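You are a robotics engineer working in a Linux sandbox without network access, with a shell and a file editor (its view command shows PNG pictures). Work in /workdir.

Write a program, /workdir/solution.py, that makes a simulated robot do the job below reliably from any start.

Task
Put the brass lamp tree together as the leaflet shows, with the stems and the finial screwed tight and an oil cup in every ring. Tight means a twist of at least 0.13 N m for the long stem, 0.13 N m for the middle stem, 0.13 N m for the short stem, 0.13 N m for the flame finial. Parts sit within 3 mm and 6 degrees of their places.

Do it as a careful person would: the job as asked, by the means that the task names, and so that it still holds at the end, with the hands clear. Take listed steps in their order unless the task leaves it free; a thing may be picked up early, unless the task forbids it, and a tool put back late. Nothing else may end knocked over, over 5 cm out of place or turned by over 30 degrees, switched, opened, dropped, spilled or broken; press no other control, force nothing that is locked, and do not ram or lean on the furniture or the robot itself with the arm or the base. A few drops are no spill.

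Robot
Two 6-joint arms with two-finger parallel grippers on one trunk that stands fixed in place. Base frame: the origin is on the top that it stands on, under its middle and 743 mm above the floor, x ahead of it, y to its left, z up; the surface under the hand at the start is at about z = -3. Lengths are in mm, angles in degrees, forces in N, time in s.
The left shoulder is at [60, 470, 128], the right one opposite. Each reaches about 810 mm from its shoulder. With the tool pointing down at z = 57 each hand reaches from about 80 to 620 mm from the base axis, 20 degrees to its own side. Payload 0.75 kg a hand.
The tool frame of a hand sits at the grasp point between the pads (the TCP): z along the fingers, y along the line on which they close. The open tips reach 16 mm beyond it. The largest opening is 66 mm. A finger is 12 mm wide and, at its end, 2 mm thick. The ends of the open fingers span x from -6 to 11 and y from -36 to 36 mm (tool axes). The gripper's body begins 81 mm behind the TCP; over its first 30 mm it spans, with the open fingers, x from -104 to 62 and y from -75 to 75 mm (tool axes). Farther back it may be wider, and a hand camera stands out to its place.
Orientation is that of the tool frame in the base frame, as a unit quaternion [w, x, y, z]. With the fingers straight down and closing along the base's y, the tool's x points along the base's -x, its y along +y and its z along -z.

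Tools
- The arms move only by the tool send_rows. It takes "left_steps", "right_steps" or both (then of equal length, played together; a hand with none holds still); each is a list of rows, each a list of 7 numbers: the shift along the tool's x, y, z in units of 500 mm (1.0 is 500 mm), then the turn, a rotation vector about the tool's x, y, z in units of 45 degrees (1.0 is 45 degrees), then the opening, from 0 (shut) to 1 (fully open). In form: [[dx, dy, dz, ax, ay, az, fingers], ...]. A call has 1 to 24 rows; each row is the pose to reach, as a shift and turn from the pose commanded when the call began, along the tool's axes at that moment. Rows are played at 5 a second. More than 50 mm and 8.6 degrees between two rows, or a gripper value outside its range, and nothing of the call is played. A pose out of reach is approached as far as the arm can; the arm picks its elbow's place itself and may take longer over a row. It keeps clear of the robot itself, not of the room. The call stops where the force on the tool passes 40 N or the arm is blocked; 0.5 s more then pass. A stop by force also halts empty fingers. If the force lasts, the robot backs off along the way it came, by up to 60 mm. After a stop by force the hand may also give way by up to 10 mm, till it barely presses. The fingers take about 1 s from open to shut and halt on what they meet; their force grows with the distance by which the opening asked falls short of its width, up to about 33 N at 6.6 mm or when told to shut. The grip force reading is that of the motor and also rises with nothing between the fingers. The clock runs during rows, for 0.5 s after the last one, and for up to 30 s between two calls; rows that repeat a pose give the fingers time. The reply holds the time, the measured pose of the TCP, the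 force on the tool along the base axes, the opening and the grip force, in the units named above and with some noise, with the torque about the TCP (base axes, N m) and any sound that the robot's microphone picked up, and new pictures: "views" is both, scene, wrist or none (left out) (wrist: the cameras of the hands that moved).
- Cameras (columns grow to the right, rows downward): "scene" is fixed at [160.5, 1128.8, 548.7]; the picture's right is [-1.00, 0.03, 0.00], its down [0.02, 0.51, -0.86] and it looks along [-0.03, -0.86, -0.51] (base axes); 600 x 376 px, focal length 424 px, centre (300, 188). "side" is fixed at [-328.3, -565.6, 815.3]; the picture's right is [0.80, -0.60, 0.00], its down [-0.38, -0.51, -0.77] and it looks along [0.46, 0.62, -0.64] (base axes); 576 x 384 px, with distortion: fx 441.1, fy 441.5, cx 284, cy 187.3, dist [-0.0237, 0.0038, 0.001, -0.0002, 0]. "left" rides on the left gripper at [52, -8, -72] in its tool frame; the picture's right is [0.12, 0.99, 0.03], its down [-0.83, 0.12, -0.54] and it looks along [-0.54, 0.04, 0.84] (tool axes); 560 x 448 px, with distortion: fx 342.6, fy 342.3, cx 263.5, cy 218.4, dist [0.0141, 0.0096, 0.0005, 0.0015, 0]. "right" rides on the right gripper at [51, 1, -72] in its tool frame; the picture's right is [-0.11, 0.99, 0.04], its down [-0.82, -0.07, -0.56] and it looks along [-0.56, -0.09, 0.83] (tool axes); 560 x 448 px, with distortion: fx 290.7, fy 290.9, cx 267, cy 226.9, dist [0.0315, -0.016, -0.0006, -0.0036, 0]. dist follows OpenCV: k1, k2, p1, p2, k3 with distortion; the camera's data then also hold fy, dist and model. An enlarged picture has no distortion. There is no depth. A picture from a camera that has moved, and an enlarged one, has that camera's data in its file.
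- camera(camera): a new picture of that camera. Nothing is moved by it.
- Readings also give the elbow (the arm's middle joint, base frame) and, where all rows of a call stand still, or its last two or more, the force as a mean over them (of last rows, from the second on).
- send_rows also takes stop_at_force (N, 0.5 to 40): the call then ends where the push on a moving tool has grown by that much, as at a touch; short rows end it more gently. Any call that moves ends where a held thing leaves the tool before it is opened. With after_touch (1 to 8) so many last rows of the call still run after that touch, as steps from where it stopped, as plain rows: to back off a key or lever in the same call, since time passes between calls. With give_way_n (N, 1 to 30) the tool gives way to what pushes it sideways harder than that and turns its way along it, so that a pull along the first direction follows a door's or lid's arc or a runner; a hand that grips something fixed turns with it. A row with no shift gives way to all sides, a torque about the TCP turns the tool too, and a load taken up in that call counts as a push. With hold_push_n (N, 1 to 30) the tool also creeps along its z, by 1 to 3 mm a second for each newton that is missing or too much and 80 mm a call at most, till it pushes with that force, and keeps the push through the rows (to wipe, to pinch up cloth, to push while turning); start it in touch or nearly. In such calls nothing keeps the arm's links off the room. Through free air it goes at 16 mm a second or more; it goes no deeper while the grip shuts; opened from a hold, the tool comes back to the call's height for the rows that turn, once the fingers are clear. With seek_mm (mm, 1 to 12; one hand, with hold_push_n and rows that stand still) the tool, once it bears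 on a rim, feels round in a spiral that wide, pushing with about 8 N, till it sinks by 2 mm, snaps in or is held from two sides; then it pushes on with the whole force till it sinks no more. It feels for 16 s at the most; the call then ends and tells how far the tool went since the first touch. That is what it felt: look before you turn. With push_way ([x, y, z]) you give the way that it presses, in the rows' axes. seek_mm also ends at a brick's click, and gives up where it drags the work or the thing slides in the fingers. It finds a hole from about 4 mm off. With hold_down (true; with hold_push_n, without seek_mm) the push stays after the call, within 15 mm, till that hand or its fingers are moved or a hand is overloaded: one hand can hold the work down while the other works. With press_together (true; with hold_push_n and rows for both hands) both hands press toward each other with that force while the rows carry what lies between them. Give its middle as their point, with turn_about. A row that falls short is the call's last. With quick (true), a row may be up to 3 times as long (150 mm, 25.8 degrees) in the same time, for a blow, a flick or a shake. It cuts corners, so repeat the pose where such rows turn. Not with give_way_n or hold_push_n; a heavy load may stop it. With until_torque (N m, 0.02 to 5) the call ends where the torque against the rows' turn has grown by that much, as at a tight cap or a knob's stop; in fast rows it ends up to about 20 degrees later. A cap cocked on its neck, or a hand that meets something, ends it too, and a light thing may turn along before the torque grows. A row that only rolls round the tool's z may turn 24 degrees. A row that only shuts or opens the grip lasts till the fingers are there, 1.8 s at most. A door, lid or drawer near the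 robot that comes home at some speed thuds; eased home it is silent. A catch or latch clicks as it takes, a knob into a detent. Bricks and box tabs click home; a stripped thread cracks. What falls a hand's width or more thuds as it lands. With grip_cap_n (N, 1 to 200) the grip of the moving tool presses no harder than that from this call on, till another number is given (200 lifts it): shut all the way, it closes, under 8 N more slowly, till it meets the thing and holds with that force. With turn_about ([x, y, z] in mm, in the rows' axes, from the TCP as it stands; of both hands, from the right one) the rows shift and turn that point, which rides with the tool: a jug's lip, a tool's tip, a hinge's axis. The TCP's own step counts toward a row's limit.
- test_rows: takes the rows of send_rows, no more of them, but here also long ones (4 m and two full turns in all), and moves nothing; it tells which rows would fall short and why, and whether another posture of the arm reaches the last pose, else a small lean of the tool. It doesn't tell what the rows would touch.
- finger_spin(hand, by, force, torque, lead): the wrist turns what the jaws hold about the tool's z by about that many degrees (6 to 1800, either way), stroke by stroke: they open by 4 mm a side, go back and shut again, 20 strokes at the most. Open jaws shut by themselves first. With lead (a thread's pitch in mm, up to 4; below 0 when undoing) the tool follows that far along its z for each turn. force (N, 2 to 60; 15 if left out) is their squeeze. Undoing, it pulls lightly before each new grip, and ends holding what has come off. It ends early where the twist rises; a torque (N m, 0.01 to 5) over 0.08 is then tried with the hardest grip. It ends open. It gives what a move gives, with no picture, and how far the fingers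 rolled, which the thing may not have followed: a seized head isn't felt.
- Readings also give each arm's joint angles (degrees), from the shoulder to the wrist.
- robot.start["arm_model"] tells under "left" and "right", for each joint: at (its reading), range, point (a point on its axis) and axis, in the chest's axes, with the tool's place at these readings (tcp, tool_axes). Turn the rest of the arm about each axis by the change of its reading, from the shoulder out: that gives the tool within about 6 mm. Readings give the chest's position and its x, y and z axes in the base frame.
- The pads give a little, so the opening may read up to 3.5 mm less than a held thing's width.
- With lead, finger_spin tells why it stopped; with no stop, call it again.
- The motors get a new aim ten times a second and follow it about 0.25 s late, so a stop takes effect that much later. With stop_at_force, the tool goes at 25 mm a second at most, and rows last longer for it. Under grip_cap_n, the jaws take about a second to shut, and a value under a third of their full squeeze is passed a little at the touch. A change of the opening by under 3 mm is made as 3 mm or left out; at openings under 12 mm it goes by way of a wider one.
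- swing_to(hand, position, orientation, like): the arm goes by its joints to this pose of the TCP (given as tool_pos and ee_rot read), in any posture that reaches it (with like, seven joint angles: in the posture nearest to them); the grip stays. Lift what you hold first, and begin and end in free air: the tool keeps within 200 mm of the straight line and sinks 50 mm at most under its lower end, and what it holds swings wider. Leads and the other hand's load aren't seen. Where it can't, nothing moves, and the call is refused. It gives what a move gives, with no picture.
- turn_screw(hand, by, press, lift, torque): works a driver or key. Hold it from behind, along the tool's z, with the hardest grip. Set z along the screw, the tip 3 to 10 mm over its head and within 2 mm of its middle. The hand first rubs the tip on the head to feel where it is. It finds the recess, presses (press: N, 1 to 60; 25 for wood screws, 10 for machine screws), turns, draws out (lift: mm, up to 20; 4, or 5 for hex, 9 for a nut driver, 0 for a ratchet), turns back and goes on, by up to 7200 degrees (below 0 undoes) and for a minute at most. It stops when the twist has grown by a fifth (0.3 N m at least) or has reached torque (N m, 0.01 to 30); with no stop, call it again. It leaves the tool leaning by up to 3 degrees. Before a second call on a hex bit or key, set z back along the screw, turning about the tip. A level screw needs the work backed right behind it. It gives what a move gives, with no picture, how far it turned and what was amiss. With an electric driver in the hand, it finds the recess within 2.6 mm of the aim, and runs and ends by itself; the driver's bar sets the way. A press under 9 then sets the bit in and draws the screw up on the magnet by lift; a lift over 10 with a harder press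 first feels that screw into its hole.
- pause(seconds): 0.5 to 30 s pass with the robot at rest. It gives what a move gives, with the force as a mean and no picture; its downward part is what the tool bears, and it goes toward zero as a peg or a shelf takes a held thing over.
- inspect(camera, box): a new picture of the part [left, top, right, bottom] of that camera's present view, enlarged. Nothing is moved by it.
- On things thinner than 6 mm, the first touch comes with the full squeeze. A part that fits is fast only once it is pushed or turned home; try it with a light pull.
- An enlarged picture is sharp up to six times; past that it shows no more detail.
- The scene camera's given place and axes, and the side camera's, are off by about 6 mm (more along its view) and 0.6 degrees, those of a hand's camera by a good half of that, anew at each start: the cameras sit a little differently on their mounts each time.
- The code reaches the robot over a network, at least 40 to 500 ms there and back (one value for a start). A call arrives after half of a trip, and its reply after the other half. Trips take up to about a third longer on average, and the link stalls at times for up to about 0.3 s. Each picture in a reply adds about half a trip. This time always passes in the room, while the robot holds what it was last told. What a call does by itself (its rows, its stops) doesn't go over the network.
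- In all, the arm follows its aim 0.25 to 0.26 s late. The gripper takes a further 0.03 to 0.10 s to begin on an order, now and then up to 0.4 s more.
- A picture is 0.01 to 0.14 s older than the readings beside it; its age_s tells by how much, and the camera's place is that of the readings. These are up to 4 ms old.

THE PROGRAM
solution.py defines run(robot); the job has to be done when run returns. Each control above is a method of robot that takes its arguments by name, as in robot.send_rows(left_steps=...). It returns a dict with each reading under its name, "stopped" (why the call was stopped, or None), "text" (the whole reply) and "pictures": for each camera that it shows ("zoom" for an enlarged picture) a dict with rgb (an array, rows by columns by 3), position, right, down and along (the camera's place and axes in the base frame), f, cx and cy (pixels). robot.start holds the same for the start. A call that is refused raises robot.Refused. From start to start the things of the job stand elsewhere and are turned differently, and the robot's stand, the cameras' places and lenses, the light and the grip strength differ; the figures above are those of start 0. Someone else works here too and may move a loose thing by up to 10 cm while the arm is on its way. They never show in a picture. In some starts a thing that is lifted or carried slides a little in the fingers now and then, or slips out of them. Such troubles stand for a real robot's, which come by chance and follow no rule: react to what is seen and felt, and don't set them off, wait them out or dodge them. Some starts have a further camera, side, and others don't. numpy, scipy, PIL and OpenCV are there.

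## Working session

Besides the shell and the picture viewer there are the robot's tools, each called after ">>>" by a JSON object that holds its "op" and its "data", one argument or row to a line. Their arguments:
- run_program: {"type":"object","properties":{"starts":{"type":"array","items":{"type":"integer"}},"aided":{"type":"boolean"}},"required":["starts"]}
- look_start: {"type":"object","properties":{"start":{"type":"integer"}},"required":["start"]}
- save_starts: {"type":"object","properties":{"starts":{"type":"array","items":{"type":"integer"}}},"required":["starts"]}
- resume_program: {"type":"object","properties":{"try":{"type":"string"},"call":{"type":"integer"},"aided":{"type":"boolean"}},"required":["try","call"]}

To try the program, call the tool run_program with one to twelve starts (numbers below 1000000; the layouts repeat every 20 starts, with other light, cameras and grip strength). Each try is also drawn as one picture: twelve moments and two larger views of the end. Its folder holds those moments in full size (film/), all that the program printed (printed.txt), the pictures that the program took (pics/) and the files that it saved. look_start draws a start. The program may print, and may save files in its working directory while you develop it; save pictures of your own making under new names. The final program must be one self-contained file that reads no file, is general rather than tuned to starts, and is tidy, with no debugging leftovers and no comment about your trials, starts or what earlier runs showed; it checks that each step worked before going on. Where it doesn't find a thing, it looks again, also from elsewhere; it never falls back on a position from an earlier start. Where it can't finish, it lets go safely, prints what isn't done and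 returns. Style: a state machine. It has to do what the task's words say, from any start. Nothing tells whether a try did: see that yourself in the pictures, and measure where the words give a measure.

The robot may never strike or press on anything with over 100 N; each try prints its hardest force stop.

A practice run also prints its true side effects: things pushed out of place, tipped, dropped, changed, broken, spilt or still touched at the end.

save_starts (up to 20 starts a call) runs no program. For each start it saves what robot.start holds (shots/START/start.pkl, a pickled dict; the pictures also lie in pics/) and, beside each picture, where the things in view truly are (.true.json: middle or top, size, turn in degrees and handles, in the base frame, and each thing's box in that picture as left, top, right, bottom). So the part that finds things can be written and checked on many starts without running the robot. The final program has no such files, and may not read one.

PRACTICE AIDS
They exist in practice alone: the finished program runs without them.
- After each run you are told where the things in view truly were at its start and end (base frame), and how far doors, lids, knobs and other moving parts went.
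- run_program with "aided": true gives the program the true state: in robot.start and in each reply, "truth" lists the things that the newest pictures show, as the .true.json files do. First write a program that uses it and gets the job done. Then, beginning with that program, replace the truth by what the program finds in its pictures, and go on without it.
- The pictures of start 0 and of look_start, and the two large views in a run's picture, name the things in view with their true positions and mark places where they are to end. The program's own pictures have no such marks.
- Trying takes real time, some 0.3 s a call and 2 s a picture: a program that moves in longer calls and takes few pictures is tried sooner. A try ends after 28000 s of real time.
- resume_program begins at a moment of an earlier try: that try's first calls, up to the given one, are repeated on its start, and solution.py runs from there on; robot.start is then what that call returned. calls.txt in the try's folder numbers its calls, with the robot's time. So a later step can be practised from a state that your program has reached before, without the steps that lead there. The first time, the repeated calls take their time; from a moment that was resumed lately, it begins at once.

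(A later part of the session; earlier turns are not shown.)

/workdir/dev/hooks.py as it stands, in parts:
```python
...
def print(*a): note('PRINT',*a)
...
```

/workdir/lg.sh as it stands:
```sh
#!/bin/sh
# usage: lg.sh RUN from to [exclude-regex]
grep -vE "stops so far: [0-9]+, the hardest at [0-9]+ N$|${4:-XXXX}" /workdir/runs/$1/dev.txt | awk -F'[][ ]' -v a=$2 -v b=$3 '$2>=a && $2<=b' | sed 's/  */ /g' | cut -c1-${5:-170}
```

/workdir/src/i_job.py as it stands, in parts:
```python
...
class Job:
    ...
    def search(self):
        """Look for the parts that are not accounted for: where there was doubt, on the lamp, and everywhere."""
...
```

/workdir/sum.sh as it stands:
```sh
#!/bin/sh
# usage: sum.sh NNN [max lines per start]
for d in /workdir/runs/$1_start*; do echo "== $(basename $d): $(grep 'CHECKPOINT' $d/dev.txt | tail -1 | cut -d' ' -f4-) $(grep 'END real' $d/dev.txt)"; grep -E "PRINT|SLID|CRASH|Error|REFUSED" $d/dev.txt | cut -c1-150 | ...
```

>>> {"op": "run_program", "data": {
  "starts": [103,105,110,111,112,113,114,115,116,117,118,119]
}}

```text
start 103: the program ran to its end; ended at 2549 s after 1628 calls; force stops 0; side effects: none; picture: runs/029_start103/film.png
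truly, at the start (base frame, mm): lamp foot middle [299.0, -88.0, 33.0], turned -94.0 degrees; drip dish middle [291.0, 57.0, 6.0], turned -104.0 degrees; lamp collar middle [307.0, -347.0, 6.0], turned -50.0 degrees; large lamp cross middle [331.0, 244.0, 4.0], turned -53.0 degrees; large oil cup middle [183.0, 80.0, 11.0], turned 16.0 degrees; large oil cup middle [434.0, -139.0, 11.0], turned -152.0 degrees; large oil cup middle [383.0, 85.0, 11.0], turned -72.0 degrees; large oil cup middle [299.0, -249.0, 11.0], turned -77.0 degrees; small lamp cross middle [102.0, -174.0, 4.0], turned 151.0 degrees; small oil cup middle [297.0, -416.0, 11.0], turned -71.0 degrees; small oil cup middle [201.0, -299.0, 11.0], turned -131.0 degrees; small oil cup middle [432.0, -240.0, 11.0], turned 128.0 degrees; small oil cup middle [370.0, -404.0, 11.0], turned -140.0 degrees; crown dish middle [515.0, -457.0, 4.0], turned 115.0 degrees; long stem middle [386.0, -323.0, 13.0], turned 109.0 degrees; middle stem middle [404.0, -23.0, 12.0], turned -59.0 degrees
truly, at the end (base frame, mm): lamp foot middle [297.0, -95.0, 32.0], turned -97.0 degrees; drip dish middle [296.0, -95.0, 37.0], turned -110.0 degrees; lamp collar middle [296.0, -95.0, 50.0], turned -29.0 degrees; large lamp cross middle [297.0, -95.0, 121.0], turned -71.0 degrees; large oil cup middle [273.0, -25.0, 130.0], turned -132.0 degrees; large oil cup middle [367.0, -70.0, 130.0], turned -133.0 degrees; large oil cup middle [321.0, -165.0, 130.0], turned -6.0 degrees; large oil cup middle [226.0, -119.0, 130.0], turned -90.0 degrees; small lamp cross middle [296.0, -95.0, 178.0], turned 57.0 degrees; small oil cup middle [335.0, -120.0, 188.0], turned 168.0 degrees; small oil cup middle [322.0, -56.0, 188.0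], turned 78.0 degrees; small oil cup middle [258.0, -69.0, 188.0], turned -149.0 degrees; small oil cup middle [271.0, -133.0, 188.0], turned -164.0 degrees; crown dish middle [297.0, -95.0, 223.0], turned 147.0 degrees; long stem middle [297.0, -95.0, 96.0], turned -85.0 degrees; middle stem middle [297.0, -95.0, 159.0], turned -18.0 degrees

start 105: the program ran to its end; ended at 2347 s after 1622 calls; force stops 0; side effects: none; picture: runs/029_start105/film.png
truly, at the start (base frame, mm): lamp foot middle [272.0, 103.0, 37.0], turned -103.0 degrees; drip dish middle [252.0, 267.0, 6.0], turned -171.0 degrees; lamp collar middle [365.0, 54.0, 6.0], turned -11.0 degrees; large lamp cross middle [297.0, 447.0, 4.0], turned -12.0 degrees; large oil cup middle [310.0, -243.0, 12.0], turned -4.0 degrees; large oil cup middle [391.0, 652.0, 12.0], turned 80.0 degrees; large oil cup middle [106.0, -307.0, 12.0], turned -3.0 degrees; large oil cup middle [414.0, 214.0, 12.0], turned -10.0 degrees; small lamp cross middle [163.0, -77.0, 4.0], turned -96.0 degrees; small oil cup middle [304.0, -46.0, 12.0], turned 73.0 degrees; small oil cup middle [372.0, -201.0, 12.0], turned 103.0 degrees; small oil cup middle [-36.0, -79.0, 12.0], turned -48.0 degrees; small oil cup middle [105.0, -181.0, 12.0], turned -34.0 degrees; crown dish middle [167.0, -361.0, 4.0], turned -177.0 degrees; long stem middle [387.0, -115.0, 15.0], turned -25.0 degrees; middle stem middle [79.0, 68.0, 13.0], turned -116.0 degrees
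truly, at the end (base frame, mm): lamp foot middle [270.0, 105.0, 36.0], turned -104.0 degrees; drip dish middle [270.0, 105.0, 41.0], turned -161.0 degrees; lamp collar middle [270.0, 104.0, 56.0], turned 20.0 degrees; large lamp cross middle [270.0, 105.0, 136.0], turned 42.0 degrees; large oil cup middle [207.0, 49.0, 147.0], turned 176.0 degrees; large oil cup middle [326.0, 42.0, 147.0], turned -36.0 degrees; large oil cup middle [214.0, 168.0, 147.0], turned 100.0 degrees; large oil cup middle [333.0, 162.0, 147.0], turned -78.0 degrees; small lamp cross middle [270.0, 105.0, 202.0], turned 86.0 degrees; small oil cup middle [217.0, 109.0, 213.0], turned 78.0 degrees; small oil cup middle [322.0, 102.0, 213.0], turned -23.0 degrees; small oil cup middle [266.0, 53.0, 213.0], turned -43.0 degrees; small oil cup middle [273.0, 158.0, 213.0], turned -21.0 degrees; crown dish middle [270.0, 105.0, 253.0], turned -107.0 degrees; long stem middle [270.0, 105.0, 108.0], turned 116.0 degrees; middle stem middle [270.0, 105.0, 180.0], turned 34.0 degrees

start 110: the program ran to its end; ended at 776 s after 452 calls; force stops 0; side effects: none; picture: runs/029_start110/film.png
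truly, at the start (base frame, mm): lamp foot middle [319.0, -121.0, 28.0], turned -71.0 degrees; drip dish middle [306.0, 46.0, -2.0], turned -84.0 degrees; lamp collar middle [394.0, -218.0, -2.0], turned 142.0 degrees; large lamp cross middle [285.0, 222.0, -4.0], turned -24.0 degrees; large oil cup middle [78.0, 251.0, 3.0], turned 90.0 degrees; large oil cup middle [220.0, -451.0, 3.0], turned 108.0 degrees; large oil cup middle [424.0, -380.0, 3.0], turned 131.0 degrees; large oil cup middle [461.0, -56.0, 3.0], turned -70.0 degrees; small lamp cross middle [275.0, -271.0, -4.0], turned -6.0 degrees; small oil cup middle [583.0, -375.0, 3.0], turned -63.0 degrees; small oil cup middle [466.0, -229.0, 3.0], turned 23.0 degrees; small oil cup middle [442.0, 446.0, 3.0], turned 56.0 degrees; small oil cup middle [180.0, -142.0, 3.0], turned -37.0 degrees; crown dish middle [215.0, -549.0, -4.0], turned 152.0 degrees; long stem middle [165.0, -19.0, 6.0], turned -28.0 degrees; middle stem middle [459.0, -322.0, 5.0], turned -8.0 degrees
truly, at the end (base frame, mm): lamp foot middle [318.0, -121.0, 28.0], turned -71.0 degrees; drip dish middle [318.0, -122.0, 33.0], turned -50.0 degrees; lamp collar middle [318.0, -122.0, 47.0], turned 107.0 degrees; large lamp cross middle [285.0, 222.0, -4.0], turned -24.0 degrees; large oil cup middle [78.0, 251.0, 3.0], turned 90.0 degrees; large oil cup middle [220.0, -451.0, 3.0], turned 108.0 degrees; large oil cup middle [424.0, -380.0, 3.0], turned 131.0 degrees; large oil cup middle [461.0, -56.0, 3.0], turned -70.0 degrees; small lamp cross middle [275.0, -271.0, -4.0], turned -6.0 degrees; small oil cup middle [583.0, -375.0, 3.0], turned -63.0 degrees; small oil cup middle [466.0, -229.0, 3.0], turned 23.0 degrees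; small oil cup middle [442.0, 446.0, 3.0], turned 56.0 degrees; small oil cup middle [180.0, -142.0, 3.0], turned -37.0 degrees; crown dish middle [215.0, -549.0, -4.0], turned 152.0 degrees; long stem middle [318.0, -121.0, 102.0], turned -151.0 degrees; middle stem middle [459.0, -322.0, 5.0], turned -8.0 degrees

start 111: the program ran to its end; ended at 1276 s after 831 calls; force stops 0; side effects: none; picture: runs/029_start111/film.png
truly, at the start (base frame, mm): lamp foot middle [282.0, 144.0, 30.0], turned -91.0 degrees; drip dish middle [286.0, 300.0, 3.0], turned -107.0 degrees; lamp collar middle [441.0, 69.0, 3.0], turned -12.0 degrees; large lamp cross middle [335.0, 484.0, 1.0], turned 161.0 degrees; large oil cup middle [466.0, -179.0, 8.0], turned -150.0 degrees; large oil cup middle [446.0, 632.0, 8.0], turned 151.0 degrees; large oil cup middle [128.0, 30.0, 8.0], turned -69.0 degrees; large oil cup middle [252.0, -285.0, 8.0], turned -75.0 degrees; small lamp cross middle [286.0, -61.0, 1.0], turned -87.0 degrees; small oil cup middle [192.0, 534.0, 8.0], turned 159.0 degrees; small oil cup middle [329.0, -155.0, 8.0], turned 165.0 degrees; small oil cup middle [442.0, -9.0, 8.0], turned 167.0 degrees; small oil cup middle [99.0, -43.0, 8.0], turned 15.0 degrees; crown dish middle [374.0, -283.0, 1.0], turned 22.0 degrees; long stem middle [318.0, -362.0, 11.0], turned 114.0 degrees; middle stem middle [68.0, -277.0, 10.0], turned -22.0 degrees
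truly, at the end (base frame, mm): lamp foot middle [278.0, 149.0, 30.0], turned -89.0 degrees; drip dish middle [278.0, 149.0, 35.0], turned 166.0 degrees; lamp collar middle [278.0, 148.0, 48.0], turned 33.0 degrees; large lamp cross middle [278.0, 149.0, 120.0], turned -53.0 degrees; large oil cup middle [218.0, 103.0, 129.0], turned -167.0 degrees; large oil cup middle [232.0, 209.0, 129.0], turned 94.0 degrees; large oil cup middle [338.0, 194.0, 129.0], turned -178.0 degrees; large oil cup middle [324.0, 89.0, 129.0], turned -171.0 degrees; small lamp cross middle [286.0, -61.0, 1.0], turned -87.0 degrees; small oil cup middle [192.0, 534.0, 8.0], turned 159.0 degrees; small oil cup middle [329.0, -155.0, 8.0], turned 165.0 degrees; small oil cup middle [442.0, -9.0, 8.0], turned 167.0 degrees; small oil cup middle [99.0, -43.0, 8.0], turned 15.0 degrees; crown dish middle [374.0, -283.0, 1.0], turned 22.0 degrees; long stem middle [278.0, 149.0, 94.0], turned -170.0 degrees; middle stem middle [278.0, 149.0, 158.0], turned -3.0 degrees

start 112: the program ran to its end; ended at 937 s after 613 calls; force stops 0; side effects: none; picture: runs/029_start112/film.png
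truly, at the start (base frame, mm): lamp foot middle [288.0, 124.0, 33.0], turned -99.0 degrees; drip dish middle [252.0, 321.0, 5.0], turned -93.0 degrees; lamp collar middle [381.0, -70.0, 5.0], turned -138.0 degrees; large lamp cross middle [331.0, 435.0, 3.0], turned -66.0 degrees; large oil cup middle [127.0, 163.0, 10.0], turned 98.0 degrees; large oil cup middle [335.0, 630.0, 10.0], turned 158.0 degrees; large oil cup middle [409.0, 139.0, 10.0], turned 79.0 degrees; large oil cup middle [2.0, -152.0, 10.0], turned 0.0 degrees; small lamp cross middle [229.0, -16.0, 3.0], turned -51.0 degrees; small oil cup middle [431.0, -340.0, 10.0], turned 84.0 degrees; small oil cup middle [390.0, 66.0, 10.0], turned -10.0 degrees; small oil cup middle [122.0, 65.0, 10.0], turned -25.0 degrees; small oil cup middle [57.0, -304.0, 10.0], turned 5.0 degrees; crown dish middle [127.0, -218.0, 3.0], turned 121.0 degrees; long stem middle [371.0, -146.0, 13.0], turned -47.0 degrees; middle stem middle [219.0, -327.0, 12.0], turned 33.0 degrees
truly, at the end (base frame, mm): lamp foot middle [286.0, 126.0, 33.0], turned -99.0 degrees; drip dish middle [286.0, 126.0, 38.0], turned -70.0 degrees; lamp collar middle [286.0, 126.0, 51.0], turned -123.0 degrees; large lamp cross middle [286.0, 126.0, 126.0], turned -91.0 degrees; large oil cup middle [287.0, 204.0, 136.0], turned -127.0 degrees; large oil cup middle [364.0, 125.0, 136.0], turned -97.0 degrees; large oil cup middle [207.0, 127.0, 136.0], turned -142.0 degrees; large oil cup middle [2.0, -152.0, 10.0], turned 0.0 degrees; small lamp cross middle [229.0, -16.0, 3.0], turned -51.0 degrees; small oil cup middle [431.0, -340.0, 10.0], turned 84.0 degrees; small oil cup middle [418.0, 259.0, 10.0], turned 43.0 degrees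; small oil cup middle [122.0, 65.0, 10.0], turned -25.0 degrees; small oil cup middle [57.0, -304.0, 10.0], turned 5.0 degrees; crown dish middle [127.0, -218.0, 3.0], turned 121.0 degrees; long stem middle [286.0, 126.0, 100.0], turned -114.0 degrees; middle stem middle [219.0, -327.0, 12.0], turned 33.0 degrees

start 113: the program ran to its end; ended at 1258 s after 819 calls; force stops 0; side effects: none; picture: runs/029_start113/film.png
truly, at the start (base frame, mm): lamp foot middle [268.0, 128.0, 33.0], turned -122.0 degrees; drip dish middle [284.0, 309.0, 2.0], turned -104.0 degrees; lamp collar middle [159.0, -128.0, 2.0], turned 37.0 degrees; large lamp cross middle [270.0, 488.0, 0.0], turned 174.0 degrees; large oil cup middle [511.0, 373.0, 8.0], turned 12.0 degrees; large oil cup middle [433.0, 603.0, 8.0], turned -161.0 degrees; large oil cup middle [291.0, -312.0, 8.0], turned -87.0 degrees; large oil cup middle [436.0, 117.0, 8.0], turned 86.0 degrees; small lamp cross middle [209.0, 3.0, 0.0], turned -55.0 degrees; small oil cup middle [15.0, -115.0, 8.0], turned -112.0 degrees; small oil cup middle [351.0, -133.0, 8.0], turned -20.0 degrees; small oil cup middle [100.0, 226.0, 8.0], turned -113.0 degrees; small oil cup middle [488.0, 177.0, 8.0], turned 130.0 degrees; crown dish middle [56.0, -263.0, 0.0], turned -154.0 degrees; long stem middle [370.0, -262.0, 11.0], turned 77.0 degrees; middle stem middle [290.0, -240.0, 10.0], turned -142.0 degrees
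truly, at the end (base frame, mm): lamp foot middle [267.0, 130.0, 32.0], turned -122.0 degrees; drip dish middle [267.0, 130.0, 37.0], turned 97.0 degrees; lamp collar middle [268.0, 129.0, 52.0], turned 29.0 degrees; large lamp cross middle [267.0, 130.0, 131.0], turned -42.0 degrees; large oil cup middle [324.0, 191.0, 142.0], turned -7.0 degrees; large oil cup middle [329.0, 74.0, 142.0], turned -44.0 degrees; large oil cup middle [211.0, 68.0, 142.0], turned 160.0 degrees; large oil cup middle [206.0, 186.0, 142.0], turned 108.0 degrees; small lamp cross middle [444.0, 277.0, 0.0], turned -45.0 degrees; small oil cup middle [15.0, -115.0, 8.0], turned -112.0 degrees; small oil cup middle [351.0, -133.0, 8.0], turned -20.0 degrees; small oil cup middle [100.0, 226.0, 8.0], turned -113.0 degrees; small oil cup middle [488.0, 177.0, 8.0], turned 130.0 degrees; crown dish middle [56.0, -263.0, 0.0], turned -154.0 degrees; long stem middle [267.0, 130.0, 103.0], turned 128.0 degrees; middle stem middle [267.0, 130.0, 174.0], turned -150.0 degrees

start 114: the program ran to its end; ended at 2181 s after 1488 calls; force stops 0; side effects: none; picture: runs/029_start114/film.png
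truly, at the start (base frame, mm): lamp foot middle [285.0, 136.0, 37.0], turned -87.0 degrees; drip dish middle [279.0, 291.0, 7.0], turned -83.0 degrees; lamp collar middle [323.0, -30.0, 7.0], turned -131.0 degrees; large lamp cross middle [266.0, 435.0, 5.0], turned -51.0 degrees; large oil cup middle [313.0, -367.0, 13.0], turned -105.0 degrees; large oil cup middle [440.0, -170.0, 13.0], turned -31.0 degrees; large oil cup middle [358.0, -306.0, 13.0], turned -101.0 degrees; large oil cup middle [442.0, 260.0, 13.0], turned 68.0 degrees; small lamp cross middle [181.0, -77.0, 5.0], turned 65.0 degrees; small oil cup middle [203.0, 652.0, 13.0], turned 41.0 degrees; small oil cup middle [81.0, -236.0, 13.0], turned 26.0 degrees; small oil cup middle [427.0, 72.0, 13.0], turned 170.0 degrees; small oil cup middle [405.0, -273.0, 13.0], turned 115.0 degrees; crown dish middle [422.0, -59.0, 5.0], turned -169.0 degrees; long stem middle [321.0, -192.0, 16.0], turned -143.0 degrees; middle stem middle [30.0, -341.0, 15.0], turned -13.0 degrees
truly, at the end (base frame, mm): lamp foot middle [284.0, 140.0, 37.0], turned -86.0 degrees; drip dish middle [285.0, 140.0, 42.0], turned -59.0 degrees; lamp collar middle [285.0, 140.0, 56.0], turned -160.0 degrees; large lamp cross middle [284.0, 140.0, 133.0], turned -99.0 degrees; large oil cup middle [365.0, 128.0, 144.0], turned -11.0 degrees; large oil cup middle [272.0, 59.0, 144.0], turned 95.0 degrees; large oil cup middle [297.0, 220.0, 144.0], turned -37.0 degrees; large oil cup middle [204.0, 152.0, 144.0], turned -37.0 degrees; small lamp cross middle [285.0, 140.0, 197.0], turned 124.0 degrees; small oil cup middle [327.0, 169.0, 207.0], turned 126.0 degrees; small oil cup middle [256.0, 182.0, 207.0], turned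 172.0 degrees; small oil cup middle [243.0, 111.0, 207.0], turned 93.0 degrees; small oil cup middle [314.0, 98.0, 207.0], turned 56.0 degrees; crown dish middle [284.0, 139.0, 246.0], turned -128.0 degrees; long stem middle [284.0, 140.0, 106.0], turned -104.0 degrees; middle stem middle [284.0, 140.0, 175.0], turned -151.0 degrees

start 115: the program ran to its end; ended at 2429 s after 1457 calls; force stops 1, the hardest at 43 N; side effects: none; picture: runs/029_start115/film.png
truly, at the start (base frame, mm): lamp foot middle [263.0, 192.0, 30.0], turned -95.0 degrees; drip dish middle [205.0, 352.0, 0.0], turned -76.0 degrees; lamp collar middle [27.0, -211.0, 0.0], turned 171.0 degrees; large lamp cross middle [375.0, 537.0, -2.0], turned 179.0 degrees; large oil cup middle [406.0, -188.0, 6.0], turned -72.0 degrees; large oil cup middle [461.0, -95.0, 6.0], turned 160.0 degrees; large oil cup middle [266.0, -120.0, 6.0], turned -112.0 degrees; large oil cup middle [143.0, -296.0, 6.0], turned 30.0 degrees; small lamp cross middle [237.0, 10.0, -2.0], turned -57.0 degrees; small oil cup middle [253.0, 707.0, 6.0], turned 36.0 degrees; small oil cup middle [397.0, 265.0, 6.0], turned -80.0 degrees; small oil cup middle [186.0, 577.0, 6.0], turned 0.0 degrees; small oil cup middle [427.0, 349.0, 6.0], turned 112.0 degrees; crown dish middle [310.0, -212.0, -2.0], turned -5.0 degrees; long stem middle [134.0, -113.0, 9.0], turned 28.0 degrees; middle stem middle [418.0, 172.0, 8.0], turned 11.0 degrees
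truly, at the end (base frame, mm): lamp foot middle [258.0, 202.0, 30.0], turned -89.0 degrees; drip dish middle [258.0, 201.0, 35.0], turned -104.0 degrees; lamp collar middle [258.0, 201.0, 49.0], turned 163.0 degrees; large lamp cross middle [258.0, 201.0, 128.0], turned -36.0 degrees; large oil cup middle [209.0, 134.0, 138.0], turned -82.0 degrees; large oil cup middle [307.0, 268.0, 138.0], turned -106.0 degrees; large oil cup middle [191.0, 250.0, 138.0], turned -89.0 degrees; large oil cup middle [325.0, 153.0, 138.0], turned 67.0 degrees; small lamp cross middle [257.0, 202.0, 191.0], turned -82.0 degrees; small oil cup middle [264.0, 151.0, 202.0], turned 84.0 degrees; small oil cup middle [308.0, 209.0, 202.0], turned 58.0 degrees; small oil cup middle [207.0, 195.0, 202.0], turned -174.0 degrees; small oil cup middle [250.0, 253.0, 202.0], turned 53.0 degrees; crown dish middle [257.0, 202.0, 241.0], turned 75.0 degrees; long stem middle [258.0, 202.0, 100.0], turned -48.0 degrees; middle stem middle [258.0, 202.0, 170.0], turned -168.0 degrees

start 116: the program ran to its end; ended at 1020 s after 658 calls; force stops 0; side effects: lt long stem on the floor; picture: runs/029_start116/film.png
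truly, at the start (base frame, mm): lamp foot middle [258.0, 126.0, 33.0], turned -93.0 degrees; drip dish middle [218.0, 304.0, 2.0], turned -111.0 degrees; lamp collar middle [369.0, -375.0, 2.0], turned 108.0 degrees; large lamp cross middle [260.0, 467.0, 0.0], turned -47.0 degrees; large oil cup middle [22.0, -282.0, 8.0], turned 30.0 degrees; large oil cup middle [256.0, -219.0, 8.0], turned -19.0 degrees; large oil cup middle [304.0, -318.0, 8.0], turned -55.0 degrees; large oil cup middle [424.0, 183.0, 8.0], turned 62.0 degrees; small lamp cross middle [219.0, -30.0, 0.0], turned -48.0 degrees; small oil cup middle [225.0, -338.0, 8.0], turned -65.0 degrees; small oil cup middle [438.0, -269.0, 8.0], turned -166.0 degrees; small oil cup middle [501.0, -97.0, 8.0], turned -77.0 degrees; small oil cup middle [423.0, -46.0, 8.0], turned 160.0 degrees; crown dish middle [59.0, -140.0, 0.0], turned -151.0 degrees; long stem middle [108.0, 181.0, 11.0], turned -16.0 degrees; middle stem middle [303.0, 627.0, 10.0], turned -49.0 degrees
truly, at the end (base frame, mm): lamp foot middle [258.0, 126.0, 33.0], turned -93.0 degrees; drip dish middle [258.0, 126.0, 38.0], turned 170.0 degrees; lamp collar middle [258.0, 126.0, 53.0], turned 35.0 degrees; large lamp cross middle [260.0, 467.0, 0.0], turned -47.0 degrees; large oil cup middle [22.0, -282.0, 8.0], turned 30.0 degrees; large oil cup middle [256.0, -219.0, 8.0], turned -19.0 degrees; large oil cup middle [304.0, -318.0, 8.0], turned -55.0 degrees; large oil cup middle [424.0, 183.0, 8.0], turned 62.0 degrees; small lamp cross middle [219.0, -30.0, 0.0], turned -48.0 degrees; small oil cup middle [225.0, -338.0, 8.0], turned -65.0 degrees; small oil cup middle [438.0, -269.0, 8.0], turned -166.0 degrees; small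 oil cup middle [501.0, -97.0, 8.0], turned -77.0 degrees; small oil cup middle [423.0, -46.0, 8.0], turned 160.0 degrees; crown dish middle [59.0, -140.0, 0.0], turned -151.0 degrees; long stem middle [-452.0, 441.0, -729.0], turned -131.0 degrees; middle stem middle [303.0, 627.0, 10.0], turned -49.0 degrees

start 117: the program ran to its end; ended at 1627 s after 967 calls; force stops 0; side effects: none; picture: runs/029_start117/film.png
truly, at the start (base frame, mm): lamp foot middle [244.0, 118.0, 26.0], turned -80.0 degrees; drip dish middle [149.0, -52.0, -1.0], turned -83.0 degrees; lamp collar middle [355.0, 59.0, -1.0], turned -4.0 degrees; large lamp cross middle [258.0, 443.0, -3.0], turned -58.0 degrees; large oil cup middle [98.0, 78.0, 4.0], turned -99.0 degrees; large oil cup middle [88.0, -162.0, 4.0], turned 155.0 degrees; large oil cup middle [207.0, -325.0, 4.0], turned -103.0 degrees; large oil cup middle [400.0, 127.0, 4.0], turned -108.0 degrees; small lamp cross middle [192.0, 286.0, -3.0], turned -47.0 degrees; small oil cup middle [399.0, 265.0, 4.0], turned -51.0 degrees; small oil cup middle [341.0, 630.0, 4.0], turned -23.0 degrees; small oil cup middle [446.0, -209.0, 4.0], turned 148.0 degrees; small oil cup middle [194.0, -239.0, 4.0], turned 52.0 degrees; crown dish middle [100.0, -320.0, -3.0], turned 154.0 degrees; long stem middle [104.0, 170.0, 7.0], turned 54.0 degrees; middle stem middle [336.0, -17.0, 6.0], turned 10.0 degrees
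truly, at the end (base frame, mm): lamp foot middle [240.0, 125.0, 26.0], turned -81.0 degrees; drip dish middle [241.0, 125.0, 30.0], turned -111.0 degrees; lamp collar middle [240.0, 125.0, 43.0], turned 20.0 degrees; large lamp cross middle [240.0, 125.0, 114.0], turned -98.0 degrees; large oil cup middle [314.0, 115.0, 124.0], turned -171.0 degrees; large oil cup middle [250.0, 200.0, 124.0], turned 63.0 degrees; large oil cup middle [230.0, 52.0, 124.0], turned -17.0 degrees; large oil cup middle [166.0, 136.0, 124.0], turned -89.0 degrees; small lamp cross middle [192.0, 286.0, -3.0], turned -47.0 degrees; small oil cup middle [399.0, 265.0, 4.0], turned -51.0 degrees; small oil cup middle [341.0, 630.0, 4.0], turned -23.0 degrees; small oil cup middle [446.0, -209.0, 4.0], turned 148.0 degrees; small oil cup middle [194.0, -239.0, 4.0], turned 52.0 degrees; crown dish middle [100.0, -320.0, -3.0], turned 154.0 degrees; long stem middle [240.0, 125.0, 89.0], turned 51.0 degrees; middle stem middle [240.0, 125.0, 152.0], turned -145.0 degrees

start 118: the program ran to its end; ended at 1587 s after 982 calls; force stops 0; side effects: none; picture: runs/029_start118/film.png
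truly, at the start (base frame, mm): lamp foot middle [285.0, 126.0, 29.0], turned -104.0 degrees; drip dish middle [195.0, 302.0, 1.0], turned -12.0 degrees; lamp collar middle [238.0, -189.0, 1.0], turned -111.0 degrees; large lamp cross middle [448.0, 436.0, -1.0], turned -16.0 degrees; large oil cup middle [65.0, -188.0, 6.0], turned -175.0 degrees; large oil cup middle [18.0, -244.0, 6.0], turned -10.0 degrees; large oil cup middle [443.0, -158.0, 6.0], turned 35.0 degrees; large oil cup middle [444.0, 223.0, 6.0], turned 76.0 degrees; small lamp cross middle [227.0, -33.0, -1.0], turned -82.0 degrees; small oil cup middle [237.0, -235.0, 6.0], turned -90.0 degrees; small oil cup middle [254.0, 521.0, 6.0], turned -140.0 degrees; small oil cup middle [241.0, -307.0, 6.0], turned 17.0 degrees; small oil cup middle [450.0, -284.0, 6.0], turned 7.0 degrees; crown dish middle [318.0, -205.0, -1.0], turned -52.0 degrees; long stem middle [227.0, -419.0, 9.0], turned 38.0 degrees; middle stem middle [376.0, 32.0, 8.0], turned 43.0 degrees
truly, at the end (base frame, mm): lamp foot middle [282.0, 129.0, 29.0], turned -103.0 degrees; drip dish middle [282.0, 129.0, 33.0], turned -73.0 degrees; lamp collar middle [282.0, 130.0, 46.0], turned -67.0 degrees; large lamp cross middle [282.0, 129.0, 119.0], turned 134.0 degrees; large oil cup middle [338.0, 182.0, 129.0], turned -108.0 degrees; large oil cup middle [228.0, 77.0, 129.0], turned -96.0 degrees; large oil cup middle [335.0, 74.0, 129.0], turned 14.0 degrees; large oil cup middle [229.0, 184.0, 129.0], turned 121.0 degrees; small lamp cross middle [227.0, -33.0, -1.0], turned -82.0 degrees; small oil cup middle [237.0, -235.0, 6.0], turned -90.0 degrees; small oil cup middle [254.0, 521.0, 6.0], turned -140.0 degrees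; small oil cup middle [241.0, -307.0, 6.0], turned 17.0 degrees; small oil cup middle [450.0, -284.0, 6.0], turned 7.0 degrees; crown dish middle [318.0, -205.0, -1.0], turned -52.0 degrees; long stem middle [282.0, 129.0, 93.0], turned 153.0 degrees; middle stem middle [282.0, 129.0, 158.0], turned 37.0 degrees

start 119: the program ran to its end; ended at 2764 s after 1910 calls; force stops 0; side effects: none; picture: runs/029_start119/film.png
truly, at the start (base frame, mm): lamp foot middle [277.0, 21.0, 34.0], turned -82.0 degrees; drip dish middle [216.0, 153.0, 7.0], turned -87.0 degrees; lamp collar middle [108.0, 59.0, 7.0], turned 164.0 degrees; large lamp cross middle [374.0, 521.0, 5.0], turned -92.0 degrees; large oil cup middle [356.0, 311.0, 12.0], turned 49.0 degrees; large oil cup middle [417.0, -251.0, 12.0], turned 62.0 degrees; large oil cup middle [335.0, -331.0, 12.0], turned -171.0 degrees; large oil cup middle [448.0, 236.0, 12.0], turned 132.0 degrees; small lamp cross middle [169.0, -133.0, 5.0], turned -22.0 degrees; small oil cup middle [465.0, 370.0, 12.0], turned 17.0 degrees; small oil cup middle [255.0, -246.0, 12.0], turned -96.0 degrees; small oil cup middle [423.0, 118.0, 12.0], turned -95.0 degrees; small oil cup middle [513.0, -417.0, 12.0], turned 164.0 degrees; crown dish middle [369.0, -57.0, 5.0], turned 101.0 degrees; long stem middle [414.0, -113.0, 14.0], turned 175.0 degrees; middle stem middle [391.0, 31.0, 13.0], turned 61.0 degrees
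truly, at the end (base frame, mm): lamp foot middle [245.0, 67.0, 34.0], turned -72.0 degrees; drip dish middle [246.0, 67.0, 38.0], turned -29.0 degrees; lamp collar middle [246.0, 67.0, 51.0], turned 26.0 degrees; large lamp cross middle [246.0, 67.0, 122.0], turned 14.0 degrees; large oil cup middle [227.0, 140.0, 132.0], turned 22.0 degrees; large oil cup middle [263.0, -6.0, 132.0], turned 105.0 degrees; large oil cup middle [173.0, 49.0, 132.0], turned -119.0 degrees; large oil cup middle [318.0, 85.0, 132.0], turned 103.0 degrees; small lamp cross middle [245.0, 67.0, 180.0], turned -35.0 degrees; small oil cup middle [218.0, 29.0, 190.0], turned 176.0 degrees; small oil cup middle [207.0, 94.0, 190.0], turned 98.0 degrees; small oil cup middle [272.0, 105.0, 190.0], turned -166.0 degrees; small oil cup middle [283.0, 41.0, 190.0], turned -82.0 degrees; crown dish middle [245.0, 67.0, 225.0], turned 107.0 degrees; long stem middle [245.0, 67.0, 97.0], turned -92.0 degrees; middle stem middle [245.0, 67.0, 161.0], turned 98.0 degrees
```

```bash
cd /workdir; ./sum.sh 029 7 | cut -c1-125
```

```text
== 029_start103: ON 18 finial [1628 t2549] END real 4641.09 cpu 87.69
[495 t755] SLID large cross [-1.6 -0.3  2.6 -0.4 -0.1 -0. ]
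[1287 t2007] PRINT Trouble: the finial is not where it was
[1302 t2037] PRINT Trouble: the left arm was stopped: stopped in row 7 (left hand): the held thing left the tool; the command
[1329 t2082] SLID finial [-1.5  0.8  2.7 -2.1  2.5  2. ]
[1337 t2100] PRINT Trouble: the finial is not where it was
[1628 t2549] PRINT The lamp is together.
== 029_start105: ON 18 finial [1622 t2347] END real 4454.85 cpu 179.47
[490 t694] PRINT Trouble: the large cup is not where it was
[521 t761] SLID large cup [ 2.   1.1 -3.1  2.7 -4.2  2.3]
[524 t769] SLID large cup [ 2.4  1.2 -4.9  2.6 -1.6  2.4]
[530 t777] PRINT Trouble: the large cup is not where it was
[803 t1230] PRINT Trouble: the small cup is not where it was
[816 t1255] SLID small cup [ 3.7 -0.5 -4.7 -0.2 -7.3 -0.2]
[818 t1259] SLID small cup [ 0.4 -0.  -3.2  0.1  1.8  0.1]
== 029_start110: ON 3 collar [452 t776] END real 794.33 cpu 73.42
[196 t298] PRINT Trouble: the right arm was stopped: stopped in row 8 (right hand): the held thing left the tool; the command
[198 t302] PRINT Trouble: the right arm was stopped: stopped in row 6 (right hand): the held thing left the tool; the command
[242 t374] PRINT Trouble: the right arm was stopped: stopped in row 7 (right hand): the held thing left the tool; the command
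[254 t398] PRINT Trouble: the right arm did not get where it was sent
[447 t766] PRINT Trouble: the right arm was stopped: stopped in row 6 (right hand): the held thing left the tool; the command
[452 t776] PRINT Not done: long stem not on, large cross not on, large cup not on, large cup not on, large cup not on, large 
== 029_start111: ON 9 large cup [831 t1276] END real 1724.45 cpu 79.24
[158 t228] PRINT Trouble: the long stem is not where it was
[519 t774] PRINT Trouble: the large cup is not where it was
[532 t798] PRINT Trouble: the large cup is not where it was
[689 t1057] PRINT Trouble: the middle stem is not seated
[721 t1102] PRINT Trouble: the middle stem is not seated
[756 t1158] PRINT Trouble: the middle stem is not seated
[795 t1221] PRINT Trouble: the middle stem is not seated
== 029_start112: ON 8 large cup [613 t937] END real 1216.79 cpu 111.30
[540 t797] SLID large cup [ 2.4 -1.9 -5.4 -5.6 -1.6 -4.7]
[543 t806] SLID large cup [ 0.4  2.1 -1.5  4.4  0.3  3.9]
[549 t815] PRINT Trouble: the large cup is not where it was
[581 t877] PRINT Trouble: the large cup is not where it was
[612 t908] PRINT Trouble: no arm can make the next move
[612 t908] PRINT Trouble: no arm can make the next move
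[612 t908] PRINT Trouble: no arm can make the next move
== 029_start113: ON 9 large cup [819 t1258] END real 1635.45 cpu 80.74
[148 t201] SLID drip dish [ 2.3 -0.4 -2.3 -0.1  0.1  0. ]
[439 t676] PRINT Trouble: the right arm was stopped: stopped in row 8 (right hand): the held thing left the tool; the command
[466 t732] PRINT Trouble: the large cup is not where it was
[651 t1010] PRINT Trouble: the middle stem is not seated
[694 t1072] PRINT Trouble: the middle stem is not seated
[737 t1128] PRINT Trouble: the middle stem is not seated
[778 t1189] PRINT Trouble: the middle stem is not seated
== 029_start114: ON 18 finial [1488 t2181] END real 3637.18 cpu 115.15
[136 t181] PRINT Trouble: the collar is not where it was
[482 t665] SLID large cup [-0.4 -0.3 -3.8  0.1 -4.3 -0. ]
[490 t679] PRINT Trouble: the large cup is not where it was
[874 t1308] SLID small cup [ 1.4  0.5 -4.   0.   0.8  0. ]
[882 t1322] PRINT Trouble: the small cup is not where it was
[1488 t2181] PRINT The lamp is together.
== 029_start115: ON 18 finial [1457 t2429] END real 3918.81 cpu 138.25
[525 t859] PRINT Trouble: the right arm was stopped: stopped in row 1 (right hand): the force on the tool passed its limit at
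[535 t886] SLID large cup [-0.   0.9 -3.  -0.3 -0.4 -0.2]
[537 t890] SLID large cup [ 0.  -1.2 -3.3  0.4 -0.6  0.3]
[543 t902] PRINT Trouble: the large cup is not where it was
[555 t925] SLID large cup [ 1.9 -0.6 -2.5 -0.6 -1.   0.8]
[572 t963] PRINT Trouble: the large cup is not where it was
[839 t1445] PRINT Trouble: the small cup is not where it was
== 029_start116: ON 3 collar [658 t1020] END real 1068.45 cpu 122.95
[146 t196] SLID drip dish [ 1.2  0.   4.9 -0.4  0.1  0. ]
[178 t252] PRINT Trouble: the collar has slipped
[224 t336] PRINT Trouble: the left arm was stopped: stopped in row 17 (left hand): the held thing left the tool; the commande
[426 t660] PRINT Trouble: not found: long stem
[657 t1013] PRINT Trouble: not found: long stem
[658 t1020] PRINT Not done: long stem not on, large cross not on, large cup not on, large cup not on, large cup not on, large
== 029_start117: ON 9 large cup [967 t1627] END real 2239.28 cpu 111.28
[424 t655] PRINT Trouble: the large cross is not where it was
[496 t825] SLID large cup [ 1.2  1.  -3.1  1.  -0.8  0.8]
[504 t840] PRINT Trouble: the large cup is not where it was
[553 t940] PRINT Trouble: the large cup is not where it was
[822 t1377] PRINT Trouble: the middle stem is not seated
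[856 t1436] PRINT Trouble: the middle stem is not seated
[892 t1499] PRINT Trouble: the middle stem is not seated
== 029_start118: ON 9 large cup [982 t1587] END real 2208.76 cpu 91.33
[558 t876] SLID large cup [ 1.7 -0.6 -4.1  0.8  0.8  0.7]
[567 t896] PRINT Trouble: the large cup is not where it was
[572 t908] PRINT Trouble: the large cup is not where it was
[580 t922] PRINT Trouble: the large cup is not where it was
[595 t951] SLID large cup [ 2.3  1.6 -4.1  2.  -1.3  1.7]
[603 t967] PRINT Trouble: the large cup is not where it was
[653 t1065] PRINT Trouble: the left arm was stopped: stopped in row 8 (left hand): the held thing left the tool; the commande
== 029_start119: ON 18 finial [1910 t2764] END real 5141.72 cpu 93.05
[450 t674] SLID large cross [-1.9 -0.   2.3 -0.5 -0.6  0.2]
[534 t845] SLID large cup [ 0.5  1.  -5.6  2.3  1.5  1.9]
[536 t850] SLID large cup [ 2.1 -0.6 -3.3 -2.3 -1.9 -2. ]
[542 t860] PRINT Trouble: the large cup is not where it was
[951 t1407] PRINT Trouble: the middle stem is not seated
[998 t1471] PRINT Trouble: the middle stem is not seated
[1077 t1579] PRINT Trouble: the middle stem is not seated
```

```bash
cd /workdir; ./lg.sh 029_start114 470 492 "XXX" 150; ./lg.sh 029_start111 560 690 "move" 130 | tail -22
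```

```text
[470 t638] move l 1 [202.3 137.7 155.9] err [ 0.2 0.1 -0.5] dq [ 0.03 0.04 0.05 0.02 -0.05 0.03] F [-1.2, 4.0, -0.1] w 42.60
[470 t638] PRESS large cup rise 11.0 [ 0.1 0.1 11.4] -> [ 0.2 0.5 -4.6] F [-1.2, 4.0, -0.1]
[472 t642] move l 4 [203.5 135.8 205.3] err [-0.3 0.8 -1.3] dq [-0.03 -0.09 0.36 0.07 -0.17 0.02] F [-1.6, 0.6, -6.4] w 58.60
[473 t643] STATE check
[474 t643] match left large cup 0.89 at [198.2 139.7 131.9] off [ 0.4 0.9 -0.1 -0.1 0.3 0. ]
[474 t643] CHECKPOINT ON 6 large cup
[475 t653] move l 1 [230. 517. 290.] err [-2.1 -0.2 1.4] dq [ 0.09 -0.41 -0.02 0.04 0.28 -0.05] F [4.4, -1.4, 4.7] w 65.60
[475 t653] PICK right large cup 180 [ 307.6 -364.8 -88.2] cost 29.48 leans 40 45 to [ 260. -260. 23.6] 
[476 t657] move r 1 [ 329.5 -394. 57.5] err [-0.6 -1.7 -0.5] dq [-0.35 -0.02 0.19 -0.03 -0.04 -0.21] F [1.0, -1.1, 4.0] w 65.90
[477 t657] match right large cup 0.70 at [ 307.6 -364.8 24.3] off [ 0.4 -3.3 15.4 2.1 1.6 -0. ]
[478 t660] move r 2 [ 316.3 -378.2 44.4] err [-0.6 -0.3 -0.6] dq [ 0.06 0.18 -0.08 -0.21 0.14 0.29] F [1.7, -1.8, 3.4] w 58.90
[479 t662] move r 2 [ 310. -370. 32.2] err [0.2 0.2 0.2] dq [-0.01 -0.21 0.18 0.14 -0.29 -0.15] F [0.6, -0.6, 3.1] w 58.90
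[481 t665] move r 3 [ 309.6 -369.1 77.3] err [-0.8 0.8 -0.3] dq [ 0.24 -0.11 0.15 -0.07 -0.16 0.46] F [0.3, 0.6, -6.5] w 42.60
[482 t665] match right large cup 0.53 at [ 306.5 -365.8 82. ] off [ 1.7 -1.1 3.3 3.7 2.5 -0. ]
[482 t665] in hand [ 5.1 0. 10.2] axis [33.5 0.3 46.5] w 42.60
[482 t665] SLID large cup [-0.4 -0.3 -3.8 0.1 -4.3 -0. ]
[483 t670] move r 1 [ 254.3 -265.9 64.8] err [-0.4 -2.1 0.3] dq [-0.2 -0.39 0.53 -0.07 -0.27 -0.14] F [-5.5, -6.2, 1.8] w 42.60
[484 t670] match right large cup 0.47 at [ 259.6 -262.2 64. ] off [-0.6 -0.8 -2.2 -3. 2.8 0.5]
[485 t672] move r 3 [ 254.3 -265.9 31.8] err [-0.3 0.7 1.1] dq [ 0.18 -0.06 -0.13 -0.07 0.24 -0.15] F [1.4, 1.1, 3.0] w 42.60
[486 t674] move r 1 [ 254.3 -265.9 22.8] err [0.4 0.8 0.2] dq [ 0.09 -0.01 -0.14 -0.05 -0.02 0.17] F [0.7, 1.0, 4.2] w 42.60
[488 t678] move r 4 [ 280.5 -237.5 55.7] err [ 1.2 0.9 -1. ] dq [-0.11 0.45 -0.51 0.12 0.24 0.06] F [-6.0, -8.0, 1.6] w 58.60
[490 t679] match right large cup 0.09 at [ 260.4 -259.2 8.3] off [ -1. -11.6 2.6 0.4 0.4 0.8]
[490 t679] PRINT Trouble: the large cup is not where it was
[490 t679] STATE recover
[490 t679] STATE search
[491 t682] move r 1 [ 261.1 -239.9 217.9] err [-2. -1.3 0.8] dq [ 0.23 -0.52 0.38 -0.22 0.01 -0.35] F [6.3, 5.9, 2.8] w 65.60
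[595 t918] in hand [-1.1 -0.4 30.1] axis [ -0.7 0.1 -57.3] w 23.50
[596 t918] match left large cross 0.78 at [280.8 146.8 115.4] off [ 0.4 1. -4.5 3.4 -3.1 -0.9]
[597 t918] match left large cross 0.64 at [281.2 147.2 112.4] off [-0.5 0.3 -2.7 0. -0.2 -0.9]
[602 t929] PRESS middle stem rise 13.8 [ 0. 0.2 14.9] -> [-0.7 0.2 7.7] F [-1.9, 4.0, 7.9]
[606 t940] CAUGHT True
[610 t946] match left middle stem 0.82 at [280.7 147.4 119.2] off [ 0.2 -0.8 7.6 0.3 -0.2 0. ]
[614 t953] REGRIP h 7.54 w 23.50
[620 t965] match left middle stem 0.82 at [280.7 147.4 119.2] off [ 0.4 -1.1 6.7 -0.1 -0.2 0. ]
[623 t970] REGRIP h 6.69 w 23.50
[629 t982] match left middle stem 0.86 at [280.7 147.4 119.2] off [ 0.1 -0.9 5.9 0.2 -0.1 0. ]
[631 t985] REGRIP h 5.84 w 23.50
[671 t1027] TWIST middle stem fwd 40 idle 0.16 1 0 6 -1 -1 15 23 23 19 22 21 29 walk [1.3 1.7 0.8] w 23.50 
[671 t1027] STATE tighten
[675 t1032] match left middle stem 0.83 at [280.7 147.4 119.2] off [ 0.2 -0.7 4.7 0.3 -0.2 0. ]
[678 t1037] REGRIP h 4.65 w 23.50
[680 t1040] TWIST middle stem fwd 2 idle 0.16 30 34 walk [-0. 0. 0.] w 23.50 
[683 t1045] STATE check
[684 t1045] match left middle stem 0.86 at [280.7 147.4 119.2] off [-0.1 -0.8 4.3 0.1 0.2 -0. ]
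[686 t1048] match left middle stem 0.87 at [280.7 147.4 119.2] off [ 0.1 -0.9 5.1 0.3 -0.1 0. ]
[689 t1057] match left middle stem 0.76 at [280.7 147.4 119.2] off [ 0.1 -0.7 4.5 0.3 0.1 -0. ]
[689 t1057] PRINT Trouble: the middle stem is not seated
[689 t1057] STATE recover
```

```bash
cd /workdir; cat > dev/zz.py <<'E'
import re,sys,glob
for r in sorted(glob.glob(f'/workdir/runs/{sys.argv[1]}*')):
    out=[];st=None
    for l in open(r+'/dev.txt'):
        m=re.search(r'match (l|r)\w+ (.*) (\S+) at \[(.*?)\] off \[(.*?)\]',l)
        if 'STATE check' in l: st=1
        elif m and st:
            o=[float(x) for x in m.group(5).split()]; n=''.join(w[0] for w in m.group(2).split())+m.group(2)[-1]; out.append(f"{n}{'' if m.group(1)=='l' else '*'}{p}/{o[2]:.0f}"); st=None
        m=re.search(r'PRESS (.*) rise (\S+) \[(.*?)\] -> \[(.*?)\]',l)
        if m: p='%.0f'%float(m.group(4).split()[2]) if 'cup' in l else ''
    print(r[-3:],' '.join(out))
E
python3 dev/zz.py 029; grep -c PRESS runs/029*/dev.txt | tr '\n' ' ' | sed 's/runs.029_start//g;s/.dev.txt//g'
```

```text
103 ddh*/1 cr*/-1 lsm*/-2 lcs/0 lcp*-1/-0 lcp*-3/-1 lcp*-3/0 lcp*-3/0 msm*/1 scs*/1 scp*-3/0 scp*1/0 scp*-2/1 scp*-1/-0 ssm*/-2 cdh*/-0 fl*/-0
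105 ddh/-0 cr/-2 lsm/-2 lcs/1 lcp-3/0 lcp*0/1 lcp*-2/-0 lcp-2/0 msm/2 scs/1 scp-2/1 scp*-2/-2 scp-1/1 scp*0/1 ssm/-3 cdh/1 fl/-0
110 ddh*/1 cr*/-1
111 ddh/1 cr/-4 lsm/-1 lcs/-1 lcp-2/-0 lcp*-4/0 lcp*-2/-0 lcp-3/-1 msm/4 msm/4 msm/4 msm/4 msm/4
112 ddh/1 cr/-0 lsm/-3 lcs/1 lcp-3/-1 lcp-3/-0 lcp-4/-0
113 ddh/1 cr/2 lsm/0 lcs/0 lcp-4/-1 lcp-1/-0 lcp*-2/-0 lcp-3/0 msm/5 msm/5 msm/5 msm/5 msm/5
114 ddh/0 cr/0 lsm/-2 lcs/1 lcp-5/-0 lcp*-1/1 lcp*-3/0 lcp-3/-0 msm/2 scs/0 scp-2/1 scp-2/-0 scp-1/0 scp*1/1 ssm/-0 cdh/1 fl/0
115 ddh/1 cr/1 lsm/-2 lcs/1 lcp-1/-3 lcp*2/-0 lcp*-3/0 lcp-3/-0 msm/2 scs/0 scp-2/1 scp-2/1 scp-2/0 scp-2/-0 ssm/-2 cdh/2 fl/-0
116 ddh/1 cr/-1
117 ddh/1 cr/-0 lsm/-1 lcs/1 lcp-3/-1 lcp-3/-0 lcp*-2/0 lcp*-1/2 msm/6 msm/7 msm/6 msm/7 msm/6
118 ddh/2 cr/0 lsm/-2 lcs/1 lcp-2/-0 lcp*-2/0 lcp*-5/-1 lcp-2/-0 msm/5 msm/5 msm/5 msm/5 msm/5
119 ddh/1 cr/2 lsm/0 lcs/1 lcp-5/-1 lcp*-0/-1 lcp-3/-1 lcp*-4/0 msm/5 msm/4 msm/4 msm/4 scs/0 scp-4/-0 scp-4/1 scp*-1/0 scp*-0/0 ssm/-1 cdh/0 fl/-0
103:17 105:18 110:3 111:9 112:7 113:9 114:17 115:17 116:3 117:9 118:9 119:19 
```

```bash
cd /workdir; for x in 110:196 110:242 110:447 113:439 116:224 118:653 103:1302; do r=029_start${x%:*}; c=${x#*:}; echo "= $x"; ./lg.sh $r $((c-14)) $c | grep "PICK" | tail -1 | cut -c1-130;  ./lg.sh $r $((c-3)) $((c+3)) "PRINT|STATE|match" 125 | sed 's/dq \[[^]]*\]//' | tail -4; done
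```

```text
= 110:196
[195 t296] move r 1 [ 323.8 -125.9 128. ] err [ 0. -1.1 2.7]  F [2.4, 3.1, 9.6] w 28.40
[195 t296] CAUGHT False
[196 t298] TEXT send_rows stopped in row 8 (right hand): the held thing left the tool; the commanded pose is now the measured
[198 t302] TEXT send_rows stopped in row 6 (right hand): the held thing left the tool; the commanded pose is now the measured
= 110:242
[234 t356] PICK right long stem 0 [ 324.2 -126.2 -144.3] cost 6.21 leans 1 0 to [ 324.5 -126. 55.2] FINAL
[239 t368] move r 1 [ 324.2 -125.9 127.6] err [ 0.3 -0.6 -0.8]  F [2.0, 2.8, -0.5] w 45
[240 t370] move r 1 [ 324.2 -125.9 126.7] err [-0.1 -0.4 -0. ]  F [-1.0, 0.0, -2.4] w 45.
[242 t374] TEXT send_rows stopped in row 7 (right hand): the held thing left the tool; the commanded pose is now the measured
[245 t378] move r 4 [ 325.2 -126.2 214.4] err [-1.5 -0.9 -9.8]  F [-6.2, -8.9, -4.7] w 15.9
= 110:447
[438 t749] PICK right long stem 0 [ 326.1 -126.2 97.3] cost 7.52 leans 0 0 to [ 324.5 -126.3 55.2] FINAL
[444 t761] move r 1 [ 324.1 -126.7 129.4] err [-0.4 -0.9 -0.3]  F [-2.1, -2.4, -1.8] w 4
[445 t762] move r 1 [ 324.1 -126.7 129.1] err [ 0. -0.2 -0. ]  F [-1.9, -2.3, -1.0] w 44.60
[447 t766] TEXT send_rows stopped in row 6 (right hand): the held thing left the tool; the commanded pose is now the measured
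[450 t771] move r 4 [ 324.3 -124.7 212.7] err [ 0.5 -2.7 -13. ]  F [-1.9, -1.4, -5.5] w 1
= 113:439
[432 t661] PICK right large cup 180 [ 287.1 -315.6 74.6] cost 29.18 leans 40 45 to [ 320. -340. 19.4] 
[436 t670] move r 2 [ 303.1 -315. 39.6] err [1.9 0.6 1.3]  F [9.4, 1.8, -3.4] w 60.50
[437 t672] move r 2 [ 292.9 -313.1 27.4] err [-0.2 -1. -1. ]  F [2.2, -0.6, 3.6] w 60.50
[439 t676] TEXT send_rows stopped in row 8 (right hand): the held thing left the tool; the commanded pose is now the measured
[442 t681] move r 4 [ 323.6 -319.9 108.8] err [-3. 0.8 -6.3]  F [-9.4, -2.1, -0.5] w 15
= 116:224
[214 t314] PICK left long stem 93.70 [ 68.7 194.8 -15.6] cost 31.13 leans 45 49 to [ 60. 120. -4.8] 
[223 t331] in hand [ 4.4 -0. 10.8] axis [ 43.2 0.3 -37.7] w 33.00
[224 t336] TEXT send_rows stopped in row 17 (left hand): the held thing left the tool; the commanded pose is now the measured
[225 t337] TEXT send_rows heard: thud, thud
[227 t341] move l 4 [111.8 157.6 129.7] err [-0.1 -0.7 1.9]  F [-0.6, 0.0, -6.0] w 16.
= 118:653
[645 t1049] PICK left middle stem 0 [ 399.9 278.8 -120. ] cost 6.00 leans 0 0 to [281.5 132.8 124.7] FINAL
[650 t1059] move l 1 [399.6 278.9 48.5] err [-0.8 -1.5 1.1]  F [2.1, 1.0, 4.4] w 40.90
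[651 t1060] move l 1 [399.6 278.8 49.5] err [-0.3 -0.5 -0.3]  F [-0.1, 0.1, 0.4] w 40.9
[653 t1065] TEXT send_rows stopped in row 8 (left hand): the held thing left the tool; the commanded pose is now the measured
[656 t1070] move l 4 [399.5 279.7 143.1] err [-2.3 0.2 -7.8]  F [-0.9, -0.5, -6.0] w 16.1
= 103:1302
[1293 t2017] PICK left finial 83.70 [419.5 444.9 241.4] cost 46.02 leans 40 44 to [100. -80. -0.7] 
[1299 t2031] move l 1 [405.2 418.7 15.8] err [-0.7 0.9 0.5]  F [-2.3, 0.1, -1.7] w 37.60
[1300 t2033] move l 1 [405.1 418.6 15.9] err [-0.2 0.5 0. ]  F [-0.8, -0.2, -0.3] w 37.
[1302 t2037] TEXT send_rows stopped in row 7 (left hand): the held thing left the tool; the commanded pose is now the measure
[1305 t2042] move l 4 [389.6 389.8 94.6] err [-1.7 3.3 -6.6]  F [0.0, 0.6, -6.0] w 16.00
```

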